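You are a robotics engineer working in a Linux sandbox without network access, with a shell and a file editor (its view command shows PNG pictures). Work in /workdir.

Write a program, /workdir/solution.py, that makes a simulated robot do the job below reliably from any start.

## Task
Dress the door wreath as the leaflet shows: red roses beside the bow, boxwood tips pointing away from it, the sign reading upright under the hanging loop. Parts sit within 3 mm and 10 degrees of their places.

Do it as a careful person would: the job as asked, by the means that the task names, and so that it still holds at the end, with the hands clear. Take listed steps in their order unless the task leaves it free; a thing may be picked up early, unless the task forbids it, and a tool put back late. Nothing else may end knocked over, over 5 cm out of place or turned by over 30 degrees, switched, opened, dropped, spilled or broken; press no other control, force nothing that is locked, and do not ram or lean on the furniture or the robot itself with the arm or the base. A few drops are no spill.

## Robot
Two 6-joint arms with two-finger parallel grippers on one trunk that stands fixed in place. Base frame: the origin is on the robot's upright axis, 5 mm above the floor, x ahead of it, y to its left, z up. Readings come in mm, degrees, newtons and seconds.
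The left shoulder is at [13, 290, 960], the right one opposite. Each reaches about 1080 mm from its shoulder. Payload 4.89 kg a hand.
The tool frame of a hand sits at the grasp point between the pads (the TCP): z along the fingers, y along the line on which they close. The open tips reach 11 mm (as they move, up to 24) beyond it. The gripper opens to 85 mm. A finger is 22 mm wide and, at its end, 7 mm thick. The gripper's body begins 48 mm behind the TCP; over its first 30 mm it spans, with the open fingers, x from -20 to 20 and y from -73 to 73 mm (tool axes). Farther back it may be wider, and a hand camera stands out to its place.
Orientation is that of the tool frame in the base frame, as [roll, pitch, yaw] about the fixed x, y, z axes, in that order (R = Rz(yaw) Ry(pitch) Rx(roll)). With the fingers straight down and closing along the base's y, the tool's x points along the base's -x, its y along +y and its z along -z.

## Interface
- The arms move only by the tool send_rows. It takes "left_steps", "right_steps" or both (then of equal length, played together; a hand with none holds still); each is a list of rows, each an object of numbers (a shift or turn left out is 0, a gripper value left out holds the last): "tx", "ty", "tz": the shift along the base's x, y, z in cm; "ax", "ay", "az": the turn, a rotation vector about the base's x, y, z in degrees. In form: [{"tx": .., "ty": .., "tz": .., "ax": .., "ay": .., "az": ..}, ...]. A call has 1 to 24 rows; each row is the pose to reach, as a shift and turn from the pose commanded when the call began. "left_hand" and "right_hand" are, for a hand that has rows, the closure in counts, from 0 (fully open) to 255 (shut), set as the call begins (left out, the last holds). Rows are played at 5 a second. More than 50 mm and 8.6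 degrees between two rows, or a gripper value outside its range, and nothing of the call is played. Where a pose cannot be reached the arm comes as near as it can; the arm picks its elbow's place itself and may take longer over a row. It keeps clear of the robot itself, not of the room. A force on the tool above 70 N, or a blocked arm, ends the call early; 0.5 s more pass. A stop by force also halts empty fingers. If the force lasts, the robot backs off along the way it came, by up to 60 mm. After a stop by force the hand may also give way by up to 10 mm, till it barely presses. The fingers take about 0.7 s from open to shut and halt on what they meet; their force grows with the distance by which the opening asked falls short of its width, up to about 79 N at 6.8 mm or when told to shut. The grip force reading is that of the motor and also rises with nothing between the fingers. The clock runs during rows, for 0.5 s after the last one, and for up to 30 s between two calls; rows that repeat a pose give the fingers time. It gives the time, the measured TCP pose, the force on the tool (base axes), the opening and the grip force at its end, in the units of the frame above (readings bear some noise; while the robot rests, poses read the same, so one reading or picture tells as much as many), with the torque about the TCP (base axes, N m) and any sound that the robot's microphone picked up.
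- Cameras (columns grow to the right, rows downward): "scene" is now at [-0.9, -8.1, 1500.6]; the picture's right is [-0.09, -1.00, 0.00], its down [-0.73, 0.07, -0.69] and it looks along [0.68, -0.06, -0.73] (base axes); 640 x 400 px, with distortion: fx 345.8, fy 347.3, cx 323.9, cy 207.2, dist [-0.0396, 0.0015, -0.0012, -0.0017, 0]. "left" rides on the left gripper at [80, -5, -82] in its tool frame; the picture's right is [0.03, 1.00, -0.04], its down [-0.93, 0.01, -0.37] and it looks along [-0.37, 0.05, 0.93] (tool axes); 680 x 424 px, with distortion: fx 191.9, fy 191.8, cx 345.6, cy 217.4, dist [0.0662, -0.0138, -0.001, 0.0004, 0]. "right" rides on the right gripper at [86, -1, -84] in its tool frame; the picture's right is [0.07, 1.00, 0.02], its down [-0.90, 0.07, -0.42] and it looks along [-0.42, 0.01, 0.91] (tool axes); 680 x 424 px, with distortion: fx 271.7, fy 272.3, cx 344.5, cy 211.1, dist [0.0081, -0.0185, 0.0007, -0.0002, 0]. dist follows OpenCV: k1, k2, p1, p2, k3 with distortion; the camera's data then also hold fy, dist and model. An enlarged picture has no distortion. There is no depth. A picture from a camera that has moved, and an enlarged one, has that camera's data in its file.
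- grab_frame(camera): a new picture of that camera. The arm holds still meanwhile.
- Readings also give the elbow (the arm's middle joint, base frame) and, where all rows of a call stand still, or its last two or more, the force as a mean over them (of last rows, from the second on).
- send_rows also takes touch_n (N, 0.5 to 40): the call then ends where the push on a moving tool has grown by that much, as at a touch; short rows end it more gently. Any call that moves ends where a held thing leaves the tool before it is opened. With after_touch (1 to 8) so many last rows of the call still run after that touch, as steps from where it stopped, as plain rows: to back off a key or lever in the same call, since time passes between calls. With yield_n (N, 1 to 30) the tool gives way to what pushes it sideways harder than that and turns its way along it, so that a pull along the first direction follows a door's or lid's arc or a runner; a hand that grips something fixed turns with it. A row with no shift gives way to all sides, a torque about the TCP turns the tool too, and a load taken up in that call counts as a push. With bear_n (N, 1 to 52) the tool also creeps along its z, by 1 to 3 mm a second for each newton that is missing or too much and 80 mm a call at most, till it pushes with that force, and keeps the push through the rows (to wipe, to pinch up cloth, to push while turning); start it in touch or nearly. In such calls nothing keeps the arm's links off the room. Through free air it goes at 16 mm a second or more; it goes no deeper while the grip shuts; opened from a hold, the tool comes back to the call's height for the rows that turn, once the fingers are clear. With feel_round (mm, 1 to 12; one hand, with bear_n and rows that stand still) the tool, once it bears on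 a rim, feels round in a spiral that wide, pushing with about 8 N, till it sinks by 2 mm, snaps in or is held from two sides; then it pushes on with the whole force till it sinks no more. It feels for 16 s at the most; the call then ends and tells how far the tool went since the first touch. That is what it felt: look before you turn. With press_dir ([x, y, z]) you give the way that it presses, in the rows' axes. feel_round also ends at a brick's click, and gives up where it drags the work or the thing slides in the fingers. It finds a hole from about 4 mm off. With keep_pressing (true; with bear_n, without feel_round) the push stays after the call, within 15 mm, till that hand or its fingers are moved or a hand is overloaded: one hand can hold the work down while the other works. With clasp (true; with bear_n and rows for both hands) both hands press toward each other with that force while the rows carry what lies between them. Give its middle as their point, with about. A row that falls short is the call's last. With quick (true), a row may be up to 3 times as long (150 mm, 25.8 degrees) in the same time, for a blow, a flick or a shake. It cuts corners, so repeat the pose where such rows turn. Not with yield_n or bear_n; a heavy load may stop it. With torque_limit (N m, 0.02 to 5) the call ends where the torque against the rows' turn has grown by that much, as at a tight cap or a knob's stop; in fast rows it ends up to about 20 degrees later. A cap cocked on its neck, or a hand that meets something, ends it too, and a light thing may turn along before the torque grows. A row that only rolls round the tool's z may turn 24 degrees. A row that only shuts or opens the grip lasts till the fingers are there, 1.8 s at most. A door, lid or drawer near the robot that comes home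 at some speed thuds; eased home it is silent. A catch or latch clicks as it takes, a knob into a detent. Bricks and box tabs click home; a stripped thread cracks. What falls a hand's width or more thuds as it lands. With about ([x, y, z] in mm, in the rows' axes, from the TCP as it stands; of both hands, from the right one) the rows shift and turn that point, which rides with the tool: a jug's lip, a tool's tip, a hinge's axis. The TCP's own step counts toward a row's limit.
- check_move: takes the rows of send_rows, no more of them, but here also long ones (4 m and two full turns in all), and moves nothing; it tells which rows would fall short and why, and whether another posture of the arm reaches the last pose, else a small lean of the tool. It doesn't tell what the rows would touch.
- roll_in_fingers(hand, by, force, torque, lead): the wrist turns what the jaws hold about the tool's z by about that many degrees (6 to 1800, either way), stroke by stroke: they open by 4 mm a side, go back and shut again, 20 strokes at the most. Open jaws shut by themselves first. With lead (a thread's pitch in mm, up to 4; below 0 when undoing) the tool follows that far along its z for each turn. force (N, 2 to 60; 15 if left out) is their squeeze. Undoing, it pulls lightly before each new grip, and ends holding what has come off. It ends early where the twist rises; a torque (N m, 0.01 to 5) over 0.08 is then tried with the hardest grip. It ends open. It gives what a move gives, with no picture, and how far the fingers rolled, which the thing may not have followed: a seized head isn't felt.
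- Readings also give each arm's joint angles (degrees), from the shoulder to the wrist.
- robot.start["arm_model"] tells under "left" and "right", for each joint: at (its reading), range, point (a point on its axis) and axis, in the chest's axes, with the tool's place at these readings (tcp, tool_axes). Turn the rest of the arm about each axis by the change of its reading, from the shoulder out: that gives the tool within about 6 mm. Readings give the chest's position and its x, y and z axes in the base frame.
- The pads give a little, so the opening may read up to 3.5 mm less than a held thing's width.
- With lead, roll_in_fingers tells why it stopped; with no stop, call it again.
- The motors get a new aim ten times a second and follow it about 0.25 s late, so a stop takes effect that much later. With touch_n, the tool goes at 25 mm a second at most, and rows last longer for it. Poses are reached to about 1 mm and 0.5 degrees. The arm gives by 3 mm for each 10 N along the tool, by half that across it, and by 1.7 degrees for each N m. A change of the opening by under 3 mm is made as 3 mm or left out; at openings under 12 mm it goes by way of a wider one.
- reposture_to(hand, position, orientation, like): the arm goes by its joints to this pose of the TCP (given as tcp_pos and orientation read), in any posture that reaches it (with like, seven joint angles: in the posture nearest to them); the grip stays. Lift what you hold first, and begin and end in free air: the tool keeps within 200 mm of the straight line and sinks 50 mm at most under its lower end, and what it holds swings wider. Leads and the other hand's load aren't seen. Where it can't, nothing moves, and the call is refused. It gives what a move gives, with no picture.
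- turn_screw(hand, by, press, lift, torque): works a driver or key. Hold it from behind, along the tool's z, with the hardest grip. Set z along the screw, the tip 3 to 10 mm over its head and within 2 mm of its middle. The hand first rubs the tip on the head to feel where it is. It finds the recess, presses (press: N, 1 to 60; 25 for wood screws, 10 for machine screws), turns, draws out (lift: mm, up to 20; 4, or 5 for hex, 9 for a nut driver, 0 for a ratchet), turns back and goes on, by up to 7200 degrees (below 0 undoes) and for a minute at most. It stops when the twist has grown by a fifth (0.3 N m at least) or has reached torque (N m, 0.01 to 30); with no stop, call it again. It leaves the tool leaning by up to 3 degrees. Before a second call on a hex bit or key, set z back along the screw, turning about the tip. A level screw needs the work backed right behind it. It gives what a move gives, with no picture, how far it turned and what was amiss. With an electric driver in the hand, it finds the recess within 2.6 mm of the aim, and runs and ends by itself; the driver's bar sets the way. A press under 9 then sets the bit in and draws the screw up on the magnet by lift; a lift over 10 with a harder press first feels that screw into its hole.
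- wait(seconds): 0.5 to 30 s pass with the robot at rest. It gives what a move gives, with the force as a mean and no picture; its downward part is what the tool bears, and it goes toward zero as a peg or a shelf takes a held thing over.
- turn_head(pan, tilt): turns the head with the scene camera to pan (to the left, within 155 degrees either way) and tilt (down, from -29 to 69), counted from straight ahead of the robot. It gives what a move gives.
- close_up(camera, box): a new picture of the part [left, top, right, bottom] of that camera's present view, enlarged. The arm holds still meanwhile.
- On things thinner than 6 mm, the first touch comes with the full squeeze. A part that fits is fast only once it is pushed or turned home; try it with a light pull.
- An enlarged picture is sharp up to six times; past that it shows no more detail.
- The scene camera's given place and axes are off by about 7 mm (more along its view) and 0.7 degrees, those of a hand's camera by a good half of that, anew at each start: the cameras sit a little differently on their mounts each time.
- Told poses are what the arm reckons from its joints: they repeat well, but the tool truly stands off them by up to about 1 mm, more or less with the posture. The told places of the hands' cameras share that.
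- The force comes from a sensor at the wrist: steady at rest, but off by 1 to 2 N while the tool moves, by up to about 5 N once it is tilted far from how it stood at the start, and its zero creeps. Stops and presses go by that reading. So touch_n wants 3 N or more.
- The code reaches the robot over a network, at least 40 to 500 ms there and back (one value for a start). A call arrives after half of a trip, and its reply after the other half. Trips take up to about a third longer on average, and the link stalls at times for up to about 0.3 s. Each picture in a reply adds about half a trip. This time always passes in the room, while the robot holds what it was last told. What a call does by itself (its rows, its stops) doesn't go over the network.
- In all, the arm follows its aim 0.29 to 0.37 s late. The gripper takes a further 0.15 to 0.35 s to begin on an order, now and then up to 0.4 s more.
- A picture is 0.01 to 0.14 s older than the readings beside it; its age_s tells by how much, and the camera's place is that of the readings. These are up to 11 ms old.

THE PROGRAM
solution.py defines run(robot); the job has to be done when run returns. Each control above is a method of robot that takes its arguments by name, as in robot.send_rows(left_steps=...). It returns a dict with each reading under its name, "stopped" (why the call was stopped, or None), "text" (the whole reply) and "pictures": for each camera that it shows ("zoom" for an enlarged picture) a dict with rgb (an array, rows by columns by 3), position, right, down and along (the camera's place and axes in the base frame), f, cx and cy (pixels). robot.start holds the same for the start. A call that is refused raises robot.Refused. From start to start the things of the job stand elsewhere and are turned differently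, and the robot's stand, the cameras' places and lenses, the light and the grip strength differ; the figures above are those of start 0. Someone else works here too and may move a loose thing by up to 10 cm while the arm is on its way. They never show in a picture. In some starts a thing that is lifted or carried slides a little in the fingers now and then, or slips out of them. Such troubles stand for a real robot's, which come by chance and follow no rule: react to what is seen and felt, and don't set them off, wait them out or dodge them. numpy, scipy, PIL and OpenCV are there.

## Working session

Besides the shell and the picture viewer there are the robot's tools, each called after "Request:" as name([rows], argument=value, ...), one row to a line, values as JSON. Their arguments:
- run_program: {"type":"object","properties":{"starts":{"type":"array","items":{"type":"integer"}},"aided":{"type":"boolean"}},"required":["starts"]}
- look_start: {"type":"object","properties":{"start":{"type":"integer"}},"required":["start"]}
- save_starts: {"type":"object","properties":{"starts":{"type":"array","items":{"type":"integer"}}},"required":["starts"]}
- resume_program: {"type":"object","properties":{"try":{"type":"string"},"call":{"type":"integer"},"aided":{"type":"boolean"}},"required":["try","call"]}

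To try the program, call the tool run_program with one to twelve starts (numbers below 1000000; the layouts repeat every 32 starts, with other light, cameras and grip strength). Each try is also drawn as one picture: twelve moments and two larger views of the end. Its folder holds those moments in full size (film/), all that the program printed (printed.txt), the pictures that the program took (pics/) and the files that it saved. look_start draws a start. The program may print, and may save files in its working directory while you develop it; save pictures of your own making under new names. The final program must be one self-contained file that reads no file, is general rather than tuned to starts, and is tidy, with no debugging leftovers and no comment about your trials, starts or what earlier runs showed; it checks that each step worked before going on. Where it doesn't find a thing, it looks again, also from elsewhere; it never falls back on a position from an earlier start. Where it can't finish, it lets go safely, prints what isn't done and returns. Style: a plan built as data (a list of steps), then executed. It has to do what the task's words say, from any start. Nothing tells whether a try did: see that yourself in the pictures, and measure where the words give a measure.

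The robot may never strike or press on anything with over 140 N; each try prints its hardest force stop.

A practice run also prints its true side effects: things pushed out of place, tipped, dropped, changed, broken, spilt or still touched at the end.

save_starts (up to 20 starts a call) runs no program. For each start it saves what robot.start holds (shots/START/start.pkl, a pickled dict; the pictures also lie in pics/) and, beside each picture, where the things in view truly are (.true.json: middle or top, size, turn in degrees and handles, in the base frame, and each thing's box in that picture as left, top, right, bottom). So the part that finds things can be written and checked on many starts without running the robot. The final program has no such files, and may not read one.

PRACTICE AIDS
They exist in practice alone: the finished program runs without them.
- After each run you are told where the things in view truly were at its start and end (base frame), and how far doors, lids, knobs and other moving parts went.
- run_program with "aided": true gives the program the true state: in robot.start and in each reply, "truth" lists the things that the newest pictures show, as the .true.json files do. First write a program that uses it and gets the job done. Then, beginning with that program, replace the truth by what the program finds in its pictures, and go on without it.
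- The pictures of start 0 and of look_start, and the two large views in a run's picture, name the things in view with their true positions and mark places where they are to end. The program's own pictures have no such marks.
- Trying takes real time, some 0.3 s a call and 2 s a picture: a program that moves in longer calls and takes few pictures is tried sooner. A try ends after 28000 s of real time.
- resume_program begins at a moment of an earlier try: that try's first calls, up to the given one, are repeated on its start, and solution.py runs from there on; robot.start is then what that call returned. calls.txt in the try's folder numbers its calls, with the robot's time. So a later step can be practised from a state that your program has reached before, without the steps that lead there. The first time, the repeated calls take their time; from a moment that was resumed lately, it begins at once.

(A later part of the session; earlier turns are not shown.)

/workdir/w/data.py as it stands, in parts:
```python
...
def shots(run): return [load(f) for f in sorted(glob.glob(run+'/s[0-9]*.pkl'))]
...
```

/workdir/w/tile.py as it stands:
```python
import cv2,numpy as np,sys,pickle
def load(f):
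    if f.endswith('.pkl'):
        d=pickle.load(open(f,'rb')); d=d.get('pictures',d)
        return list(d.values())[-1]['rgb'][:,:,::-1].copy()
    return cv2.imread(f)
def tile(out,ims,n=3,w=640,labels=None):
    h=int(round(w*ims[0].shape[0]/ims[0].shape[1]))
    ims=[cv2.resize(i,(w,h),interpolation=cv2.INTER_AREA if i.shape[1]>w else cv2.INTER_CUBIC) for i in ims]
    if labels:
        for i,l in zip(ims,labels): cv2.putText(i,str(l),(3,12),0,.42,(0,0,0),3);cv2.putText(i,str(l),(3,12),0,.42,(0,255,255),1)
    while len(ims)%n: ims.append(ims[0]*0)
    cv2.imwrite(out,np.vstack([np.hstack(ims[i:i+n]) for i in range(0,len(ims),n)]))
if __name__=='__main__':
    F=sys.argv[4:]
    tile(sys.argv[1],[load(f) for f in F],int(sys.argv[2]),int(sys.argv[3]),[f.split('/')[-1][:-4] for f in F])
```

```bash
cd /workdir; cat w/src/b_vision.py
```

```text
# ------------------------------------------------------------------------------------ pictures


class Shot:
    """A picture with its camera's pose and lens."""

    def __init__(self, camera, data, correction=np.eye(4)):
        self.camera, self.rgb = camera, np.asarray(data["rgb"], np.uint8)
        axes = np.column_stack([data["right"], data["down"], data["along"]])
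        self.told = pose(Rotation.from_matrix(axes).as_matrix(), data["position"])
        self.pose = self.told @ correction
        self.focal = np.array([data["f"], data.get("fy", data["f"])], float)
        self.middle = np.array([data["cx"], data["cy"]], float)
        self.bulge = np.asarray(data.get("dist", (0, 0)), float)[:2]
        self.size = np.array(self.rgb.shape[1::-1])
        self.hidden = np.zeros(self.rgb.shape[:2], np.uint8)

    def project(self, points):
        local = (np.asarray(points, float) - self.pose[:3, 3]) @ self.pose[:3, :3]
        flat = local[..., :2] / np.maximum(local[..., 2:], 1.0)
        if self.bulge.any():
            r2 = np.minimum(np.sum(flat * flat, -1, keepdims=True), 4.0)
            flat = flat * (1 + self.bulge[0] * r2 + self.bulge[1] * r2 * r2)
        return flat * self.focal + self.middle

    def rays(self, pixels):
        flat = (np.asarray(pixels, float) - self.middle) / self.focal
        return unit(np.concatenate([flat, np.ones_like(flat[..., :1])], -1) @ self.pose[:3, :3].T)

    def on_level(self, pixels, height):
        rays = self.rays(pixels)
        return self.pose[:3, 3] + rays * (height - self.pose[2, 3]) / np.minimum(rays[..., 2:], -1e-3)

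    def pixels_per_mm(self, point):
        return self.focal[0] / max((point - self.pose[:3, 3]) @ self.pose[:3, 2], 1.0)

    def sample(self, layer, points, outside=0):
        """The values of a picture-sized layer at the pixels where points appear."""
        u, v = np.moveaxis(np.rint(self.project(points)).astype(np.int64), -1, 0)
        inside = (u >= 0) & (v >= 0) & (u < self.size[0]) & (v < self.size[1])
        values = layer[v * inside, u * inside]
        values[~inside] = outside
        return values

    def sees(self, points):
        return self.sample(self.hidden, points, outside=1) == 0

    def hide_hand(self, tool, opening, margin=1.5):
        """Mark the pixels that a gripper covers."""
        tip, half = tip_reach(opening), opening / 2
        sections = [(tip + margin, 11, half, half + 7), (tip - 7, 11, half, half + 15),
                    (tip - 38, 11, half, half + 16), (tip - 46, 20, half, half + 28),
                    (-80, 20, 6, 73)]
        blocks = [[(x * (wide + margin), side * y, z) for z, wide, near, far in pair
                   for x in (1, -1) for y in (near - margin, far + margin)]
                  for pair in zip(sections, sections[1:]) for side in (1, -1)]
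        blocks.append(list(product((-20, 20), (-25, 25), (-46, -80))))
        for block in blocks:
            corners = np.clip(self.project(carry(tool, block)), -2e4, 2e4).astype(np.int32)
            cv2.fillConvexPoly(self.hidden, cv2.convexHull(corners), 1)

    @cached_property
    def smooth(self):
        return cv2.GaussianBlur(self.rgb.astype(np.float32), (0, 0), 0.9)

    @cached_property
    def warmth(self):
        red, blue = self.smooth[..., 0], self.smooth[..., 2]
        return (red - blue) / (red + blue + 20)


def triangulate(origins, rays):
    """The points nearest to bundles of rays (the views along the first axis)."""
    across = np.eye(3) - rays[..., :, None] * rays[..., None, :]
    origins = origins.reshape((len(origins),) + (1,) * (rays.ndim - 2) + (3, 1))
    return np.linalg.solve(across.sum(0) + 1e-9 * np.eye(3), (across @ origins).sum(0))[..., 0]


# ------------------------------------------------------------------------------------ the frame


class Frame:
    """The wreath frame: origin in the middle of its top face, y toward the hanging loop."""

    def __init__(self, where, scale):
        self.pose, self.scale = where, scale

    @property
    def middle(self):
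        return self.pose[:3, 3]

    @property
    def table(self):
        return self.pose[2, 3] - FRAME_HEIGHT * self.scale

    def seat(self, seat):
        return self.pose @ pose(rot("z", seat.turn or 0.0), self.scale * hole_pattern([seat])[0])

    def sign_seat(self):
        return self.pose @ pose(at=self.scale * np.array([0, PEG_Y, SIGN_THICKNESS]))


def hole_pattern(seats):
    return HOLE_CIRCLE * direction(np.array([seat.angle for seat in seats]), 90)


def find_ring(shot, around, reach, scale=1.0):
    """The most ring-like patch of plywood around a point: (score, middle)."""
    cell = 4.0
    steps = np.arange(-reach - 160, reach + 160, cell)
    points = grid(steps, steps, [0])[:, :, 0] + around
    seen = shot.sees(points).astype(np.float32)
    warm = np.clip(shot.sample(shot.warmth, points), -0.05, 0.2) * seen
    offsets = grid(np.arange(-160, 161, cell), np.arange(-160, 161, cell))
    radius, sector = norm(offsets) / scale, (heading(offsets) % 360) // 45

    def mean_over(mask):
        kernel = (mask / mask.sum()).astype(np.float32)
        share = cv2.filter2D(seen, -1, kernel, borderType=cv2.BORDER_CONSTANT)
        total = cv2.filter2D(warm, -1, kernel, borderType=cv2.BORDER_CONSTANT)
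        return np.where(share > 0.4, total / np.maximum(share, 0.4), np.nan)

    score = 0
    for s in range(8):
        band, inside, outside = (mean_over((sector == s) & (radius > a) & (radius < b))
                                 for a, b in [(92, 124), (50, 78), (138, 150)])
        score = score + np.clip(np.nan_to_num(band - np.maximum(inside, outside)), -0.03, 0.15) / 8
    score = cv2.GaussianBlur(score, (0, 0), 1.5)
    best = np.unravel_index(np.argmax(score), score.shape)
    return score[best], points[best]


def find_holes(shot, near):
    """The pixels of the dark spots that plywood surrounds."""
    density = shot.pixels_per_mm(near)
    wood = shot.smooth[..., 0] - 0.7 * shot.smooth[..., 2]
    size = 2 * int(8 * density) + 1
    around = cv2.morphologyEx(wood, cv2.MORPH_CLOSE, np.ones((size, size), np.uint8))
    count, labels, boxes, _ = cv2.connectedComponentsWithStats(
        (wood < 0.55 * around).astype(np.uint8))
    found = []
    for label, (x, y, w, h, area) in enumerate(boxes):
        if (not 6 < area / density ** 2 < 160 or area < 5 or min(x, y) < 5
                or x + w > shot.size[0] - 5 or y + h > shot.size[1] - 5):
            continue
        window = np.s_[y - 4:y + h + 4, x - 4:x + w + 4]
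        spot = (labels[window] == label).astype(np.uint8)
        core = cv2.dilate(spot, disc(2))
        rim = cv2.dilate(spot, disc(4)) > core
        level = np.median(wood[window][rim])
        if (np.median(shot.warmth[window][rim]) < 0.06 or shot.hidden[window].any()
                or np.percentile(wood[window][rim], 4) < 0.7 * level):
            continue
        weight = np.clip((0.8 - wood[window] / level) / 0.45, 0, 1) * core
        if weight.sum() > 2:
            found.append(np.array(ndimage.center_of_mass(weight))[::-1] + (x - 4, y - 4))
    return np.array(found).reshape(-1, 2)


def match_holes(shot, height, seats, scales=(0.85, 1.18)):
    """Lay the pattern of open holes over those seen: (frame, seat numbers, pixels) or None."""
    pixels = find_holes(shot, shot.on_level(shot.size / 2, height))
    if len(pixels) < 5:
        return None
    points, pattern = shot.on_level(pixels, height), hole_pattern(seats)
    seen, model = points[:, 0] + 1j * points[:, 1], pattern[:, 0] + 1j * pattern[:, 1]
    i, j, a, b = np.array([pair + slots for pair in zip(*np.triu_indices(len(seen), 1))
                           for slots in product(range(len(model)), repeat=2)
                           if abs(model[slots[0]] - model[slots[1]]) > 90]).T
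    factor = (seen[i] - seen[j]) / (model[a] - model[b])
    fair = (abs(factor) > scales[0]) & (abs(factor) < scales[1])
    if not fair.any():
        return None
    laid = seen[i[fair], None] + factor[fair, None] * (model - model[a[fair], None])
    gaps = abs(laid[:, :, None] - seen)
    gaps = gaps[np.argmin(np.minimum(gaps.min(2), 3.5).sum(1))]
    numbers = np.flatnonzero(gaps.min(1) < 3.0)
    if len(numbers) < 5:
        return None
    spots = gaps.argmin(1)[numbers]
    return Frame(*planar_fit(pattern[numbers], points[spots], scaled=True)), numbers, pixels[spots]


def adjust_cameras(sightings, frame):
    """Solve for how each hand camera truly sits, from (shot, stay, seat numbers, pixels); the
    frame may have lain elsewhere in each stay. Gives (corrections, last frame, mean miss)."""
    pattern, stays = hole_pattern(SEATS), sorted({stay for _, stay, _, _ in sightings})

    def unpack(v):
        corrections = {"left": nudge(v[:6]), "right": nudge(v[6:12])}
        frames = {stay: Frame(pose(rot("z", yaw), [x, y, v[12]]), v[13] / 100)
                  for stay, (x, y, yaw) in zip(stays, v[17:].reshape(-1, 3))}
        return corrections, frames

    def misses(v):
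        corrections, frames = unpack(v)
        out = [v[:12] * np.tile([0.4, 0.4, 0.4, 0.04, 0.04, 0.02], 2), 0.5 * v[14:17]]
        for shot, stay, numbers, pixels in sightings:
            holes = carry(frames[stay].pose, frames[stay].scale * pattern[numbers])
            holes = holes + SIDE[shot.camera] * v[14:17]
            local = carry(inv(shot.told @ corrections[shot.camera]), holes)
            out.append((local[:, :2] - (pixels - shot.middle) / shot.focal * local[:, 2:]).ravel())
        return np.concatenate(out)

    guesses = {}
    for shot, stay, numbers, pixels in sightings:
        where, _ = planar_fit(pattern[numbers], shot.on_level(pixels, frame.middle[2]), scaled=True)
        guesses[stay] = [*where[:2, 3], heading(where[:3, 0])]
    start = np.concatenate([np.zeros(12), [frame.middle[2], 100 * frame.scale], np.zeros(3),
                            *[guesses[stay] for stay in stays]])
    solved = least_squares(misses, start)
    solved = least_squares(misses, solved.x, loss="soft_l1", f_scale=0.4)
    corrections, frames = unpack(solved.x)
    return corrections, frames[stays[-1]], np.mean(abs(solved.fun[15:]))


def find_stand(first, second, table):
    """The leaning sheet that two pictures show above the table: (pose, half width, length).
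    The pose's origin is the middle of the sheet's foot, y runs up the sheet, z is its normal."""
    sift = cv2.SIFT_create(contrastThreshold=0.02)
    (spots_a, marks_a), (spots_b, marks_b) = (
        sift.detectAndCompute(cv2.cvtColor(shot.rgb, cv2.COLOR_RGB2GRAY), 1 - shot.hidden)
        for shot in (first, second))
    if min(len(spots_a), len(spots_b)) < 30:
        return None
    pairs = [best for best, runner_up in cv2.BFMatcher().knnMatch(marks_a, marks_b, k=2)
             if best.distance < 0.8 * runner_up.distance]
    pixels_a = np.array([spots_a[pair.queryIdx].pt for pair in pairs]).reshape(-1, 2)
    pixels_b = np.array([spots_b[pair.trainIdx].pt for pair in pairs]).reshape(-1, 2)
    points = triangulate(np.array([first.pose[:3, 3], second.pose[:3, 3]]),
                         np.array([first.rays(pixels_a), second.rays(pixels_b)]))
    points = points[(norm(first.project(points) - pixels_a) < 3)
                    & (points[:, 2] > table + CLUTTER_HEIGHT) & (points[:, 2] < table + 320)]
    if len(points) < 30:
        return None
    a, b, c = points[np.random.default_rng(0).integers(len(points), size=(3, 400))]
    normals = unit(np.cross(b - a, c - a))
    close = abs(points @ normals.T - np.sum(a * normals, 1)) < 5
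    points = points[close[:, np.argmax(close.sum(0) * (norm(normals[:, :2]) > 0.5))]]
    if len(points) < 30:
        return None
    normal = np.linalg.svd(points - points.mean(0), full_matrices=False)[2][2]
    normal *= np.sign(normal[2])
    across = unit(np.cross(UP, normal))
    sheet = pose(np.column_stack([across, np.cross(normal, across), normal]), points.mean(0))
    local = np.sort(carry(inv(sheet), points), axis=0)
    low, high = local[1], local[-2]
    foot = (table - sheet[2, 3]) / sheet[2, 1]
    return (sheet @ pose(at=[(low[0] + high[0]) / 2, foot, 0]),
            max((high[0] - low[0]) / 2 + 25, 215), max(high[1] - foot + 25, 310))
```

```bash
cd /workdir; cat w/src/d_motion.py; cat w/src/f_job.py
```

```text
# ------------------------------------------------------------------------------------ motion


def box_distance(points, low, high):
    return norm(np.maximum(np.maximum(np.subtract(low, points), points - np.asarray(high)), 0))


class Room:
    """What the arms have to keep clear of."""

    def __init__(self, middle, table):
        self.middle, self.table, self.stand = middle, table, None

    def stand_distance(self, points):
        if self.stand is None:
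            return np.where(norm((points - self.middle)[..., :2]) < 150, np.inf,
                            points[..., 2] - self.table - 285)
        sheet, half, length = self.stand
        local = (points - sheet[:3, 3]) @ sheet[:3, :3]
        behind = (points - sheet[:3, 3]) @ np.cross(UP, sheet[:3, 0])
        wedge = np.maximum(box_distance(local, (-half, -300, -300), (half, length, 0)),
                           points[..., 2] - self.table - length * sheet[2, 1])
        return np.minimum(wedge - 10, 260 - behind)

    def clearance(self, points, floor):
        """Distance to the things on the table (as high as floor), to the leaflet, to whatever
        stands beyond the work, and to the robot's trunk."""
        height = points[..., 2] - self.table
        beyond = np.maximum(640 - norm((points - self.middle)[..., :2]), height - 220)
        room = np.where(points[..., 0] < 300, np.inf, np.minimum(beyond, self.stand_distance(points)))
        trunk = np.minimum(box_distance(points, (-120, -620, 600), (220, 620, 810)),
                           box_distance(points, (-100, -100, 0), (90, 100, 1600)))
        return np.minimum.reduce([height - floor, room, trunk])


class Arms:
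    """Moves the arms along checked paths and takes pictures with the hand cameras."""

    def __init__(self, robot):
        self.robot, self.state, self.room = robot, robot.start, None
        self.lens = {camera: Shot(camera, data) for camera, data in robot.start["pictures"].items()}
        self.mount = {hand: inv(self.tool(hand)) @ self.lens[hand].pose for hand in SIDE}
        self.correction = {hand: np.eye(4) for hand in SIDE}
        self.load = {hand: np.zeros((0, 4)) for hand in SIDE}
        self.dice = np.random.default_rng(0)

    def tool(self, hand):
        return pose(rot("xyz", self.state[hand + "_orientation"]), self.state[hand + "_tcp_pos"])

    def opening(self, hand):
        return float(np.clip(self.state[hand + "_width"], 0, FULL_OPENING))

    def force(self, hand):
        return np.array(self.state[hand + "_ft_force"], float)

    def angles(self, hand):
        return posture(hand, self.tool(hand))[0][0]

    def effort(self, hand, tools, start=None):
        """Roughly the seconds that it takes to reach each pose."""
        start = self.tool(hand) if start is None else start
        change = abs(posture(hand, tools)[0] - posture(hand, start)[0])
        return np.maximum(norm(change[:, 3:]) / 40, norm(tools[..., :3, 3] - start[..., :3, 3]) / 230)

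    def balls(self, hand, tool):
        """Balls over a whole arm and what it holds."""
        _, middles, radii = arm_links(hand, posture(hand, tool)[0])
        opening = self.opening(hand)
        own = np.vstack([finger_balls(opening), body_balls(opening), self.load[hand]])
        return np.vstack([middles[0], carry(tool, own[:, :3])]), np.r_[radii, own[:, 3]]

    def clearance(self, hand, tools, opening=None, low=False, other=True, load=None):
        """The free space round the arm at each pose, minus infinity where it is out of reach.
        With low, the fingers and their load may go down among the things on the table. The other
        arm counts where it is (True), not at all (False) or at a given pose."""
        tools = tools.reshape(-1, 4, 4)
        q, fine = posture(hand, tools)
        result = np.full(len(tools), -np.inf)
        if not fine.any():
            return result
        tools = tools[fine]
        opening = self.opening(hand) if opening is None else opening
        _, links, link_radii = arm_links(hand, q[fine])
        body = body_balls(opening)
        ends = np.vstack([finger_balls(opening), self.load[hand] if load is None else load])
        own = np.vstack([body, ends])
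        middles = np.concatenate([links, carry(tools, own[:, :3])], 1)
        radii = np.r_[link_radii, own[:, 3]]
        floor = np.full(len(radii), CLUTTER_HEIGHT)
        if low:
            floor[-len(ends):] = -100
            floor[len(link_radii):len(link_radii) + 5] = 5
        free = (self.room.clearance(middles, floor) - radii).min(1)

        def gap(a, a_radii, b, b_radii):
            squares = (np.sum(a * a, -1)[..., None] + np.sum(b * b, -1)[..., None, :]
                       - 2 * a @ np.swapaxes(b, -1, -2))
            return (np.sqrt(np.maximum(squares, 0)) - a_radii[:, None] - b_radii).min((1, 2))

        free = np.minimum(free, gap(middles[:, len(link_radii):], own[:, 3],
                                    links[:, :13], link_radii[:13]) - 10)
        if other is not False:
            there = self.tool(OTHER[hand]) if other is True else other
            free = np.minimum(free, gap(middles, radii, *self.balls(OTHER[hand], there)) - 20)
        result[fine] = free
        return result

    def play(self, hand, path, **options):
        """Send poses as rows; gives the reason if the robot stopped early."""
        start = self.tool(hand)
        for first in range(0, len(path), 24):
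            piece = np.asarray(path[first:first + 24])
            steps = np.hstack([(piece[:, :3, 3] - start[:3, 3]) / 10, turn_between(start, piece)])
            rows = [dict(zip(("tx", "ty", "tz", "ax", "ay", "az"), map(float, s))) for s in steps]
            try:
                self.state = self.robot.send_rows(**{hand + "_steps": rows}, **options)
            except self.robot.Refused as refusal:
                raise Setback(f"a move was refused: {refusal}") from refusal
            if self.state["stopped"]:
                return self.state["stopped"]
            start = piece[-1]
        return None

    def line(self, hand, goal, step=30.0, rest=1, **options):
        """Go straight to a pose, by so many mm a row."""
        return self.play(hand, straight(self.tool(hand), goal, step)[1:] + [goal] * rest, **options)

    def set_opening(self, hand, opening, rows=4):
        self.play(hand, [self.tool(hand)] * rows, **{hand + "_hand": closure(opening)})

    def route(self, hand, goal, other=True):
        """A free path of poses to the goal, or None."""
        start = self.tool(hand)
        need = min(0.0, self.clearance(hand, start, other=other)[0] - 1.0)
        need = max(need, -25.0)

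        def detours():
            yield []
            for rise in (50, 120, 220):
                top = max(start[2, 3], goal[2, 3]) + rise
                vias = [shifted(end, UP * (top - end[2, 3])) for end in (start, goal)]
                yield from ([vias[0]], [vias[1]], vias)
            ends = posture(hand, np.array([start, goal]))[0]
            for _ in range(25):
                q = ends[0] + (ends[1] - ends[0]) * self.dice.uniform(0, 1, 6)
                q += self.dice.normal((0, -15, 8, 0, 0, 0), (10, 10, 15, 15, 15, 10))
                yield list(arm_links(hand, q[None])[0])

        for vias in detours():
            stops = [start, *vias, goal]
            if not posture(hand, np.array(stops[1:]))[1].all():
                continue
            for direct in (True, False):
                path = np.concatenate([sweep(hand, a, b, direct) for a, b in zip(stops, stops[1:])])
                dense = np.concatenate([path, halfway(np.concatenate([[start], path]))[1:]])
                if self.clearance(hand, dense, other=other).min() >= need:
                    return list(path)
        return None

    def go(self, hand, goal, rest=2, opening=None, make_way=True):
        """Move through free air, sending the other arm aside if that is what it takes."""
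        path = self.route(hand, goal)
        if path is None and make_way and not len(self.load[OTHER[hand]]):
            self.park(OTHER[hand])
            path = self.route(hand, goal)
        if path is None:
            raise Setback(f"no free path for the {hand} arm")
        options = {} if opening is None else {hand + "_hand": closure(opening)}
        stopped = self.play(hand, path + [goal] * rest, **options)
        if stopped:
            raise Setback(stopped)
        if norm(self.tool(hand)[:3, 3] - goal[:3, 3]) > 6:
            raise Setback(f"the {hand} arm fell short of its goal")

    def park(self, hand):
        """Draw an arm up and back, to its own side of the work."""
        toward = heading(self.room.middle - shoulder(hand))
        places = grid(toward + SIDE[hand] * np.array([50, 40, 30]), [480, 420], [330, 400],
                      [self.angles(hand)[5] * 0.5, 0]).reshape(-1, 4)
        at = shoulder(hand) + places[:, 1:2] * direction(places[:, 0], 90)
        at[:, 2] = self.room.table + places[:, 2]
        tools = pose(rot("z", places[:, 0] + SIDE[hand] * 17 + places[:, 3]) @ TOOL_DOWN, at)
        free = self.clearance(hand, tools) > 0
        if not free.any():
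            raise Setback(f"no place to rest the {hand} arm")
        self.go(hand, tools[np.argmax(free)], rest=0, make_way=False)

    def viewpoints(self, hand, target, distance, azimuth, slant, roll=None, avoid=(), floor=0.0):
        """Tool poses, best first, whose camera sees the target from about the given direction
        (and from well apart from the directions to avoid), with their costs."""
        count = 1500
        wish = direction(azimuth, slant)
        sight = unit(wish + self.dice.normal(size=(count, 3)) * self.dice.uniform(0, 0.6, (count, 1)))
        away = distance * self.dice.uniform(1, 1.25, count)
        lean = turn(unit(np.cross(UP, sight)) * angle_between(UP, sight)[:, None])
        axes = (lean @ rot("z", self.dice.uniform(0, 360, count)) @ TOOL_DOWN
                @ rot("x", -self.dice.uniform(5, 14, count)))
        tools = pose(axes, target + sight * away[:, None]) @ inv(self.mount[hand])
        q, fine = posture(hand, tools)
        cost = angle_between(sight, wish) / 6 + 0.5 * self.effort(hand, tools) + (away / distance - 1) * 3
        if roll is not None:
            cost += abs(q[:, 5] - roll) / 15
        for used in avoid:
            cost += np.maximum(42 - angle_between(sight, used), 0) / 2.5
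        order = np.flatnonzero(fine & (sight[:, 2] > 0.5))
        order = order[np.argsort(cost[order])]
        order = order[self.clearance(hand, tools[order], other=False) > 5 + floor]
        return tools[order], cost[order]

    def look(self, hand, target, radius, distance, azimuth, slant, **wishes):
        """Move a hand camera to see a target, and take its picture."""
        tools, _ = self.viewpoints(hand, target, distance, azimuth, slant, **wishes)
        if not len(tools):
            raise Setback(f"the {hand} camera cannot get a view")
        tools = tools[:12]
        free = self.clearance(hand, tools) > 5
        if not free[:4].any() and not len(self.load[OTHER[hand]]):
            self.park(OTHER[hand])
            free = self.clearance(hand, tools) > 5
        self.go(hand, tools[np.argmax(free)])
        return self.shoot(hand, target, radius)

    def shoot(self, hand, target, radius):
        """An enlarged picture, from where the hand is, of a ball round the target."""
        lens = self.lens[hand]
        lens.pose = self.tool(hand) @ self.mount[hand] @ self.correction[hand]
        middle, half = lens.project(target), max(radius * lens.pixels_per_mm(target), 20)
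        low, high = np.maximum(middle - half, 0), np.minimum(middle + half, lens.size)
        if np.any(high - low < 10):
            raise Setback("the target is out of the camera's view")
        try:
            reply = self.robot.close_up(camera=hand, box=[int(v) for v in (*low, *high)])
        except self.robot.Refused as refusal:
            raise Setback(f"a picture was refused: {refusal}") from refusal
        shot = Shot(hand, reply["pictures"]["zoom"], self.correction[hand])
        shot.hide_hand(self.tool(hand), self.opening(hand))
        return shot


def closure(opening):
    """The gripper's counts for an opening."""
    return int(round(np.interp(opening, (0, FULL_OPENING), (255, 0))))


def straight(start, goal, step):
    shift, twist = goal[:3, 3] - start[:3, 3], turn_between(start, goal)
    count = int(max(1, np.ceil(norm(shift) / step), np.ceil(norm(twist) / 8)))
    share = np.linspace(0, 1, count + 1)[:, None]
    return list(pose(turn(twist * share) @ start[:3, :3], start[:3, 3] + shift * share))


def halfway(path):
    a, b = path[:-1], path[1:]
    return pose(turn(turn_between(a, b) / 2) @ a[:, :3, :3], (a[:, :3, 3] + b[:, :3, 3]) / 2)


def sweep(hand, start, goal, direct):
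    """Rows from one pose to another that turn the joints evenly; with direct, the TCP keeps to
    the straight line."""
    ends = posture(hand, np.array([start, goal]))[0]
    count = 1
    while True:
        share = np.linspace(0, 1, count + 1)[:, None]
        path = arm_links(hand, ends[0] + (ends[1] - ends[0]) * share)[0]
        if direct:
            path[:, :3, 3] = start[:3, 3] + (goal[:3, 3] - start[:3, 3]) * share
        longest = max(norm(np.diff(path[:, :3, 3], axis=0)).max() / 46,
                      norm(turn_between(path[:-1], path[1:])).max() / 8.2)
        if longest <= 1:
            return path[1:]
        count = max(count + 1, int(count * longest))


# ------------------------------------------------------------------------------------ the job


class Job:
    """The steps of the plan."""

    def __init__(self, robot):
        self.robot, self.arms = robot, Arms(robot)
        self.frame = None

    def nearer_hand(self, point):
        return min(SIDE, key=lambda hand: abs(norm((point - shoulder(hand))[:2]) - 560))

    def toward_robot(self, hand, point):
        return heading(shoulder(hand) - point)

    def find_frame(self, step):
        """Find the ring from afar, then its holes from above."""
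        arms = self.arms
        ahead = np.mean([arms.tool(hand)[:3, 3] for hand in SIDE], axis=0)
        sightings = [find_ring(shot, np.array([*ahead[:2], 760.0]), 550) for shot in arms.lens.values()]
        score, middle = max(sightings, key=lambda sighting: sighting[0])
        if score < 0.03:
            raise Setback("no ring in view")
        arms.room = Room(middle, middle[2] - FRAME_HEIGHT)
        hand = self.nearer_hand(middle)
        for slant in (10, 25, 0):
            shot = arms.look(hand, middle, 190, 390, self.toward_robot(hand, middle), slant)
            match = match_holes(shot, middle[2], SEATS)
            if match:
                self.frame = match[0]
                return
        raise Setback("the frame's holes do not show")

    def find_leaflet(self, step):
        arms, hand = self.arms, self.nearer_hand(self.frame.middle)
        for swing in (0, 30, -30):
            back = heading(self.frame.pose[:3, 1]) + swing
            target = self.frame.middle + 290 * direction(back, 90) + 110 * UP
            first = arms.look(hand, target, 300, 430, back + 168, 42)
            second = arms.look(hand, target, 300, 430, heading(first.pose[:3, 3] - target) + 24, 42)
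            arms.room.stand = find_stand(first, second, self.frame.table)
            if arms.room.stand:
                return
        raise Setback("the leaflet does not show")

    def calibrate(self, step):
        arms, sightings = self.arms, []
        views = [(0, 5, 330, 0, (0, 0)), (60, 28, 190, 100, (45, 0)), (0, 8, 150, 20, (0, -55)),
                 (-60, 28, 190, -100, (-45, 0)), (0, 38, 230, 0, (0, 40))]
        for hand in sorted(SIDE, key=lambda hand: hand != self.nearer_hand(self.frame.middle)):
            for azimuth, slant, distance, roll, aim in views:
                home = self.toward_robot(hand, self.frame.middle)
                target = self.frame.middle + rot("z", home + 90) @ [*aim, 0]
                shot = arms.look(hand, target, 170, distance, home + azimuth, slant, roll=roll)
                match = match_holes(shot, self.frame.middle[2], SEATS, scales=(0.75, 1.3))
                if match:
                    sightings.append((shot, 0, *match[1:]))
        arms.correction, self.frame, miss = adjust_cameras(sightings, self.frame)
        arms.room.table = self.frame.table
        print('calib', [len(s[2]) for s in sightings], miss, self.frame.middle, self.frame.scale, self.frame.table, heading(self.frame.pose[:3,0]))
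```

```bash
cd /workdir; cat w/devbase.py w/dev_collect.py w/data.py w/mock0.py w/t_col.py; ls runs
```

```text
# ---- development only
import pickle, time, traceback
np.set_printoptions(precision=1, suppress=True, linewidth=170)
DEV = dict(n=0, tag='', truth=None, pics=0)
_shoot = Arms.shoot
def dev_shoot(self, hand, target, radius):
    shot = _shoot(self, hand, target, radius)
    d = dict(camera=hand, png=cv2.imencode('.png', shot.rgb)[1], told=shot.told, pose=shot.pose, focal=shot.focal, middle=shot.middle,
             tools={h: self.tool(h) for h in SIDE}, opening={h: self.opening(h) for h in SIDE}, target=target, truth=DEV['truth'],
             frame=None if DEV['job'].frame is None else (DEV['job'].frame.pose, DEV['job'].frame.scale), tag=DEV['tag'], clock=self.state['clock'],
             white=getattr(shot, 'white', None))
    shot.number = DEV['n']
    pickle.dump(d, open(f"s{DEV['n']:03d}.pkl", 'wb')); DEV['n'] += 1
    return shot
Arms.shoot = dev_shoot
_init = Job.__init__
def dev_init(self, robot):
    DEV['job'] = self; _init(self, robot)
Job.__init__ = dev_init
class Spy:
    def __init__(s, robot): s._r = robot; s.start = robot.start; s.Refused = robot.Refused; s.calls = 0
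    def __getattr__(s, name):
        def call(**kw):
            s.calls += 1
            r = getattr(s._r, name)(**kw); DEV['truth'] = r.get('truth'); return r
        return call
def run(robot):
    t0=time.time()
    T=robot.start['truth']
    job = Job(Spy(robot)); arms=job.arms
    for s in ('find_frame','find_leaflet','calibrate'):
        DEV['tag']=s; getattr(job,s)({})
    sh,half,ln=arms.room.stand; print('stand',sh[:3,3],heading(sh[:3,0]),angle_between(sh[:3,1],UP),half,ln)
    parts=[t for t in T if t['name'][:3] in('box','red','cre','ber','vel','wel')]
    seen=set(); todo=[]
    for t in sorted(parts,key=lambda t:-t['tilt']):
        if t['name'] not in seen or t['tilt']>60: todo.append(t)
        seen.add(t['name'])
    across=sh[:3,0]
    for hand in SIDE:
        try:
            DEV['tag']='survey'
            c=job.frame.middle-SIDE[hand]*across*300
            a=arms.look(hand,c,230,340,job.toward_robot(hand,c),5)
            arms.look(hand,c,230,340,job.toward_robot(hand,c)+60,30,avoid=[a.pose[:3,3]-c])
        except Setback as e: print('survey',e)
        for t in todo:
            P=np.array(t['centre'])+[0,0,5]
            if ((P-job.frame.middle)@across<0)!=(hand=='left'): continue
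            DEV['tag']=t['name']; used=[]; home=job.toward_robot(hand,P)
            sign=t['name'][:3]=='wel'
            for az,sl in ([(90,25),(-90,25)] if sign else [(110,42),(0,42),(-110,42),(0,0)]):
                try:
                    s=arms.look(hand,P,150 if sign else 70,240 if sign else 190,home+az,sl,avoid=used); used.append(unit(s.pose[:3,3]-P))
                except Setback as e: print(e)
            (t['name'],t['tilt'],[(int((heading(u)-home+180)%360-180),int(angle_between(u,UP))) for u in used],arms.state['clock'])
    if abs(T[0]['centre'][0]-774)<1:
        for h in SIDE:
            o=[]
            for c in (20,60,100,130,160,190,215,230,160,100,0):
                arms.play(h,[arms.tool(h)]*4,**{h+'_hand':c}); o.append((c,arms.state[h+'_width']))
            print(o)
    print('real',time.time()-t0,time.process_time())
import sys,glob,pickle,time,os; sys.path.insert(0,'/workdir/w')
for _f in sorted(glob.glob('/workdir/w/src/*.py')): exec(compile(open(_f).read(),_f,'exec'))
from tile import tile
from tab import truth as start_truth
np.set_printoptions(precision=1,suppress=True,linewidth=170)
def load(f):
    d=pickle.load(open(f,'rb')); T=d['told']
    s=Shot(d['camera'],dict(rgb=cv2.imdecode(d['png'],1),right=T[:3,0],down=T[:3,1],along=T[:3,2],position=T[:3,3],f=d['focal'][0],cx=d['middle'][0],cy=d['middle'][1]))
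    s.pose=d['pose']; s.d=d; s.file=f; s.hide_hand(d['tools'][d['camera']],d['opening'][d['camera']])
    if d.get('white') is not None: s.white=d['white']
    return s
def shots(run): return [load(f) for f in sorted(glob.glob(run+'/s[0-9]*.pkl'))]
def groups(S):
    G={}
    for s in S: G.setdefault((s.d['tag'],tuple(np.round(s.d['target']))),[]).append(s)
    return G
RUNS=sorted(glob.glob('/workdir/runs/009_*')+glob.glob('/workdir/runs/010_*'))
def crop(s,P,r,im=None,n=200):
    im=s.rgb if im is None else im
    u=s.project(P); k=2*r*s.pixels_per_mm(P)/n
    return cv2.warpAffine(im,np.array([[k,0,u[0]-k*n/2],[0,k,u[1]-k*n/2]]),(n,n),flags=cv2.WARP_INVERSE_MAP|cv2.INTER_LINEAR)[...,::-1].copy()
import sys,glob,pickle,time; sys.path.insert(0,'w')
for f in sorted(glob.glob('w/src/*.py')): exec(compile(open(f).read(),f,'exec'))
from tab import truth
np.set_printoptions(precision=1,suppress=True,linewidth=170)
class Mock:
    class Refused(Exception): pass
    def __init__(s,n):
        s.start=pickle.load(open(f'shots/{n}/start.pkl','rb')); s.st=dict(s.start)
    def send_rows(s,**k):
        st=dict(s.st)
        for h in SIDE:
            if h+'_steps' in k:
                R=np.array([[r[a] for a in('tx','ty','tz','ax','ay','az')] for r in k[h+'_steps']]); P=nudge(np.r_[[np.zeros(6)],np.c_[R[:,3:],R[:,:3]*10]])
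                assert norm(np.diff(P[:,:3,3],axis=0)).max()<=50 and norm(turn_between(P[:-1],P[1:])).max()<=8.6
                st[h+'_tcp_pos']=st[h+'_tcp_pos']+P[-1,:3,3]; st[h+'_orientation']=Rotation.from_matrix(P[-1,:3,:3]@rot('xyz',st[h+'_orientation'])).as_euler('xyz',degrees=True)
                st['clock']+=len(R)*.2+.8
        s.st=st; return st
if __name__=='__main__':
  for n in map(int,sys.argv[1:]):
    job=Job(Mock(n)); a=job.arms; T={t['name'][:3]:t for t in truth(n)}; r=T['ply']
    c=np.array(r['centre'])-rot('z',r['yaw'])@[0,15.5,0]; job.frame=Frame(pose(rot('z',r['yaw']),c),1); a.room=Room(c,c[2]-16)
    a.shoot=lambda h,t,r:unit((a.tool(h)@a.mount[h])[:3,3]-t)
    t0=time.time();h=job.nearer_hand(c)
    a.look(h,c,190,390,job.toward_robot(h,c),10)
    back=r['yaw']+90; target=c+290*direction(back,90)+110*UP
    u=a.look(h,target,300,430,back+168,42); v=a.look(h,target,300,430,heading(u)+24,42); print(n,h,heading(u)-back,angle_between(u,UP),angle_between(u,v))
    L=T.get('doo',dict(centre=[1033,76,867],yaw=-49))
    a.room.stand=(pose(rot('z',L['yaw'])@rot('x',57),np.array(L['centre'])+rot('z',L['yaw'])@[0,-92,-127]),215,310)
    for t in truth(n):
        if t['name'][:3] in('box','red','cre','ber','vel'):
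            P=np.array(t['centre']); h=min(SIDE,key=lambda h:norm(P-shoulder(h))); used=[]; home=job.toward_robot(h,P)
            for az,sl in [(110,42),(0,42),(-110,42),(0,0)]:
                try: used.append(a.look(h,P,70,190,home+az,sl,avoid=used))
                except Setback as e: print(e)
            print(t['name'][:3],h[0],[(int((heading(u)-home+180)%360-180),int(angle_between(u,UP))) for u in used],round(a.state['clock']),round(time.time()-t0,1))
import sys; sys.path.insert(0,'w')
from data import *
def white(S,cam):
    F,k=S[-1].d['frame']; P=carry(F,grid(np.arange(-40,41,4),np.arange(-40,41,4),[-17]).reshape(-1,3))
    c=np.vstack([s.sample(s.smooth,P)[s.sees(P)] for s in S if s.d['tag']=='calibrate' and s.camera==cam])
    return np.median(c/c[:,1:2],0),np.median(c[:,1])
if __name__=='__main__':
  ims=[]
  for r in RUNS:
    S=shots(r); W={c:white(S,c) for c in SIDE}
    def hs(s,P):
        c=s.sample(s.smooth,P)[s.sees(P)]/W[s.camera][0]; h=cv2.cvtColor(c[None].astype(np.float32),cv2.COLOR_RGB2HSV)[0]; h[:,0]=(h[:,0]+90)%360-90; h[:,1]*=100; return h
    o=f"{r[-2:]} {(W['left'][0][::2]*100).astype(int)}{(W['right'][0][::2]*100).astype(int)}{int(W['left'][1])}"
    G=groups(S); done=set()
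    for (tag,P),g in sorted(G.items()):
        if tag[:3] in('cre','red','ber','vel','box') and tag not in done:
            done.add(tag)
            H=np.vstack([hs(s,np.array(P)+np.random.randn(300,3)*3) for s in g]); q=np.percentile(H,[8,92],axis=0).astype(int)
            o+=f" {tag[:3]} {q[0,0]}:{q[1,0]}/{q[0,1]}:{q[1,1]}"
            if tag[:3]=='cre':
                for s in g[1::2][:2]+g[:2-len(g[1::2])]:
                    im=s.smooth/W[s.camera][0]; ims.append(crop(s,np.array(P),40,np.clip(im*170/W[s.camera][1],0,255).astype(np.uint8)))
                    w=(im[...,0]-im[...,2])/(im[...,0]+im[...,2]+10); ims.append(crop(s,np.array(P),40,cv2.applyColorMap(np.clip(w*1000+50,0,255).astype(np.uint8),cv2.COLORMAP_JET)[...,::-1]))
    F,k=S[-1].d['frame']; H=np.vstack([hs(s,carry(F,direction(np.arange(360),90)*120*k)) for s in S[4:12]]); q=np.percentile(H,[8,92],axis=0).astype(int)
    print(o,f"ring {q[0,0]}:{q[1,0]}/{q[0,1]}:{q[1,1]}")
  tile('w/a.png',ims,12,160)
002_start1
004_start0
005_start0
006_start0
008_start18
008_start27
008_start32
009_start18
009_start27
009_start32
010_start1
010_start14
010_start19
010_start2
010_start20
010_start24
010_start25
010_start28
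010_start39
010_start5
010_start6
010_start63
```

View /workdir/start0/pics/000_scene.png

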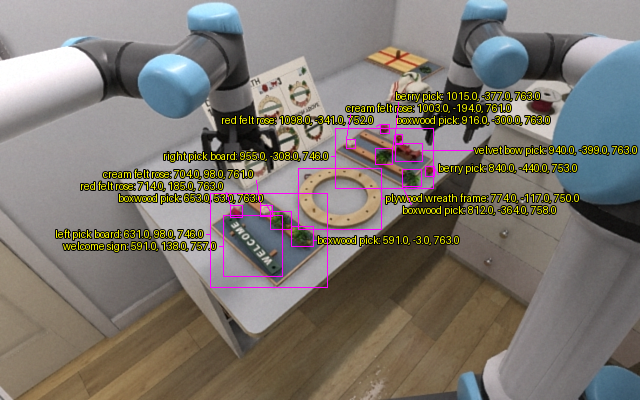

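```bash
cd /workdir; cat w/tile.py w/tab.py; ls runs/010_start1 | head -80 | tr '\n' ' '; python3 - <<'E'
import sys; sys.path.insert(0,'w')
from data import *
S=shots('runs/010_start1')
print([ (i,s.d['tag'][:6]) for i,s in enumerate(S)])
import json
for t in S[-1].d['truth'][:6]: print(t)
for t in start_truth(1): print(t)
E
```

```text
import cv2,numpy as np,sys,pickle
def load(f):
    if f.endswith('.pkl'):
        d=pickle.load(open(f,'rb')); d=d.get('pictures',d)
        return list(d.values())[-1]['rgb'][:,:,::-1].copy()
    return cv2.imread(f)
def tile(out,ims,n=3,w=640,labels=None):
    h=int(round(w*ims[0].shape[0]/ims[0].shape[1]))
    ims=[cv2.resize(i,(w,h),interpolation=cv2.INTER_AREA if i.shape[1]>w else cv2.INTER_CUBIC) for i in ims]
    if labels:
        for i,l in zip(ims,labels): cv2.putText(i,str(l),(3,12),0,.42,(0,0,0),3);cv2.putText(i,str(l),(3,12),0,.42,(0,255,255),1)
    while len(ims)%n: ims.append(ims[0]*0)
    cv2.imwrite(out,np.vstack([np.hstack(ims[i:i+n]) for i in range(0,len(ims),n)]))
if __name__=='__main__':
    F=sys.argv[4:]
    tile(sys.argv[1],[load(f) for f in F],int(sys.argv[2]),int(sys.argv[3]),[f.split('/')[-1][:-4] for f in F])
import json,glob,os,pickle
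def truth(s):
    out={}
    for c in ['scene','left','right']:
        for t in json.load(open(f'shots/{s}/pics/000_{c}.true.json'))['things']:
            out[(t['name'],tuple(t.get('centre',t.get('top',[]))))]=t
    return list(out.values())
if __name__=='__main__':
  S=sorted(int(os.path.basename(p)) for p in glob.glob('shots/*') if os.path.exists(p+'/start.pkl'))
  for nm in ['plywood','welcome','door','velvet']:
    print(nm)
    for s in S:
        print(s,*[(*[int(v) for v in t['centre']],'|',*[int(v) for v in t['size']],'|',int(t['yaw']),t['tilt'],int(t['foot_top_z'][0])) for t in truth(s) if t['name'].startswith(nm)][0:1] or [''],end='; ')
    print()
calls.txt film film.png pics printed.txt s000.pkl s001.pkl s002.pkl s003.pkl s004.pkl s005.pkl s006.pkl s007.pkl s008.pkl s009.pkl s010.pkl s011.pkl s012.pkl s013.pkl s014.pkl s015.pkl s016.pkl s017.pkl s018.pkl s019.pkl s020.pkl s021.pkl s022.pkl s023.pkl s024.pkl s025.pkl s026.pkl s027.pkl s028.pkl s029.pkl s030.pkl s031.pkl s032.pkl s033.pkl s034.pkl s035.pkl s036.pkl s037.pkl s038.pkl solution.py [(0, 'find_f'), (1, 'find_l'), (2, 'find_l'), (3, 'calibr'), (4, 'calibr'), (5, 'calibr'), (6, 'calibr'), (7, 'calibr'), (8, 'calibr'), (9, 'calibr'), (10, 'calibr'), (11, 'calibr'), (12, 'calibr'), (13, 'survey'), (14, 'survey'), (15, 'boxwoo'), (16, 'boxwoo'), (17, 'boxwoo'), (18, 'boxwoo'), (19, 'welcom'), (20, 'welcom'), (21, 'survey'), (22, 'survey'), (23, 'red fe'), (24, 'red fe'), (25, 'red fe'), (26, 'red fe'), (27, 'cream '), (28, 'cream '), (29, 'cream '), (30, 'cream '), (31, 'berry '), (32, 'berry '), (33, 'berry '), (34, 'berry '), (35, 'velvet'), (36, 'velvet'), (37, 'velvet'), (38, 'velvet')]
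{'name': 'plywood wreath frame', 'centre': [711.0, -103.0, 755.0], 'size': [258.0, 289.0, 31.0], 'yaw': -39.0, 'tilt': 0, 'foot_top_z': [740.0, 771.0]}
{'name': 'boxwood pick', 'centre': [801.0, -307.0, 765.0], 'size': [63.0, 47.0, 39.0], 'yaw': 111.0, 'tilt': 29, 'foot_top_z': [735.0, 796.0]}
{'name': 'boxwood pick', 'centre': [403.0, -23.0, 761.0], 'size': [63.0, 47.0, 39.0], 'yaw': -74.0, 'tilt': 90, 'foot_top_z': [734.0, 788.0]}
{'name': 'boxwood pick', 'centre': [910.0, -230.0, 764.0], 'size': [63.0, 47.0, 39.0], 'yaw': 89.0, 'tilt': 36, 'foot_top_z': [732.0, 796.0]}
{'name': 'boxwood pick', 'centre': [537.0, 75.0, 768.0], 'size': [63.0, 47.0, 39.0], 'yaw': 47.0, 'tilt': 0, 'foot_top_z': [749.0, 788.0]}
{'name': 'red felt rose', 'centre': [1049.0, -301.0, 757.0], 'size': [37.0, 36.0, 34.0], 'yaw': 4.0, 'tilt': 0, 'foot_top_z': [740.0, 774.0]}
{'name': 'plywood wreath frame', 'centre': [711.0, -103.0, 755.0], 'size': [258.0, 289.0, 31.0], 'yaw': -39.0, 'tilt': 0, 'foot_top_z': [740.0, 771.0], 'box': [372, 127, 505, 249]}
{'name': 'boxwood pick', 'centre': [801.0, -307.0, 765.0], 'size': [63.0, 47.0, 39.0], 'yaw': 111.0, 'tilt': 29, 'foot_top_z': [735.0, 796.0], 'box': [331, 234, 360, 262]}
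{'name': 'boxwood pick', 'centre': [403.0, -23.0, 761.0], 'size': [63.0, 47.0, 39.0], 'yaw': -74.0, 'tilt': 90, 'foot_top_z': [734.0, 788.0], 'box': [514, -36, 580, 2]}
{'name': 'boxwood pick', 'centre': [910.0, -230.0, 764.0], 'size': [63.0, 47.0, 39.0], 'yaw': 89.0, 'tilt': 36, 'foot_top_z': [732.0, 796.0], 'box': [365, 273, 393, 292]}
{'name': 'boxwood pick', 'centre': [537.0, 75.0, 768.0], 'size': [63.0, 47.0, 39.0], 'yaw': 47.0, 'tilt': 0, 'foot_top_z': [749.0, 788.0], 'box': [562, 67, 621, 115]}
{'name': 'red felt rose', 'centre': [1049.0, -301.0, 757.0], 'size': [37.0, 36.0, 34.0], 'yaw': 4.0, 'tilt': 0, 'foot_top_z': [740.0, 774.0], 'box': [345, 313, 358, 328]}
{'name': 'red felt rose', 'centre': [624.0, 167.0, 766.0], 'size': [37.0, 36.0, 34.0], 'yaw': -131.0, 'tilt': 0, 'foot_top_z': [749.0, 783.0], 'box': [595, 134, 634, 157]}
{'name': 'cream felt rose', 'centre': [993.0, -140.0, 764.0], 'size': [37.0, 36.0, 34.0], 'yaw': 4.0, 'tilt': 0, 'foot_top_z': [747.0, 781.0]}
{'name': 'cream felt rose', 'centre': [584.0, 124.0, 766.0], 'size': [37.0, 36.0, 34.0], 'yaw': 16.0, 'tilt': 0, 'foot_top_z': [749.0, 783.0], 'box': [581, 109, 621, 133]}
{'name': 'berry pick', 'centre': [923.0, -161.0, 767.0], 'size': [26.0, 26.0, 37.0], 'yaw': 6.0, 'tilt': 0, 'foot_top_z': [749.0, 786.0]}
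{'name': 'berry pick', 'centre': [974.0, -289.0, 765.0], 'size': [26.0, 26.0, 37.0], 'yaw': 107.0, 'tilt': 0, 'foot_top_z': [747.0, 784.0], 'box': [350, 296, 361, 310]}
{'name': 'velvet bow pick', 'centre': [924.0, -380.0, 769.0], 'size': [81.0, 61.0, 38.0], 'yaw': 50.0, 'tilt': 0, 'foot_top_z': [750.0, 788.0], 'box': [300, 278, 339, 305]}
{'name': 'welcome sign', 'centre': [481.0, 154.0, 763.0], 'size': [244.0, 31.0, 8.0], 'yaw': 74.0, 'tilt': 0, 'foot_top_z': [759.0, 766.0], 'box': [567, -15, 740, 77]}
{'name': 'door wreath leaflet', 'centre': [894.0, 190.0, 867.0], 'size': [402.0, 184.0, 254.0], 'yaw': -31.0, 'tilt': 0, 'foot_top_z': [740.0, 994.0], 'box': [462, 165, 744, 454]}
{'name': 'left pick board', 'centre': [511.0, 118.0, 751.0], 'size': [187.0, 295.0, 23.0], 'yaw': -43.0, 'tilt': 0, 'foot_top_z': [740.0, 763.0], 'box': [492, -55, 733, 174]}
{'name': 'right pick board', 'centre': [921.0, -234.0, 751.0], 'size': [187.0, 295.0, 23.0], 'yaw': -44.0, 'tilt': 0, 'foot_top_z': [740.0, 763.0], 'box': [305, 222, 441, 323]}
```

```bash
cd /workdir; python3 - <<'E'
import sys; sys.path.insert(0,'w')
from data import *
ims=[];L=[]
for r in ['runs/010_start1','runs/010_start6','runs/010_start24']:
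    S=shots(r)
    for s in S:
        if s.d['tag']=='survey': ims.append(s.rgb[...,::-1].copy()); L.append(s.file[5:])
tile('w/a.png',ims,3,640,L)
print(ims[0].shape)
E
```

```text
(423, 680, 3)
```

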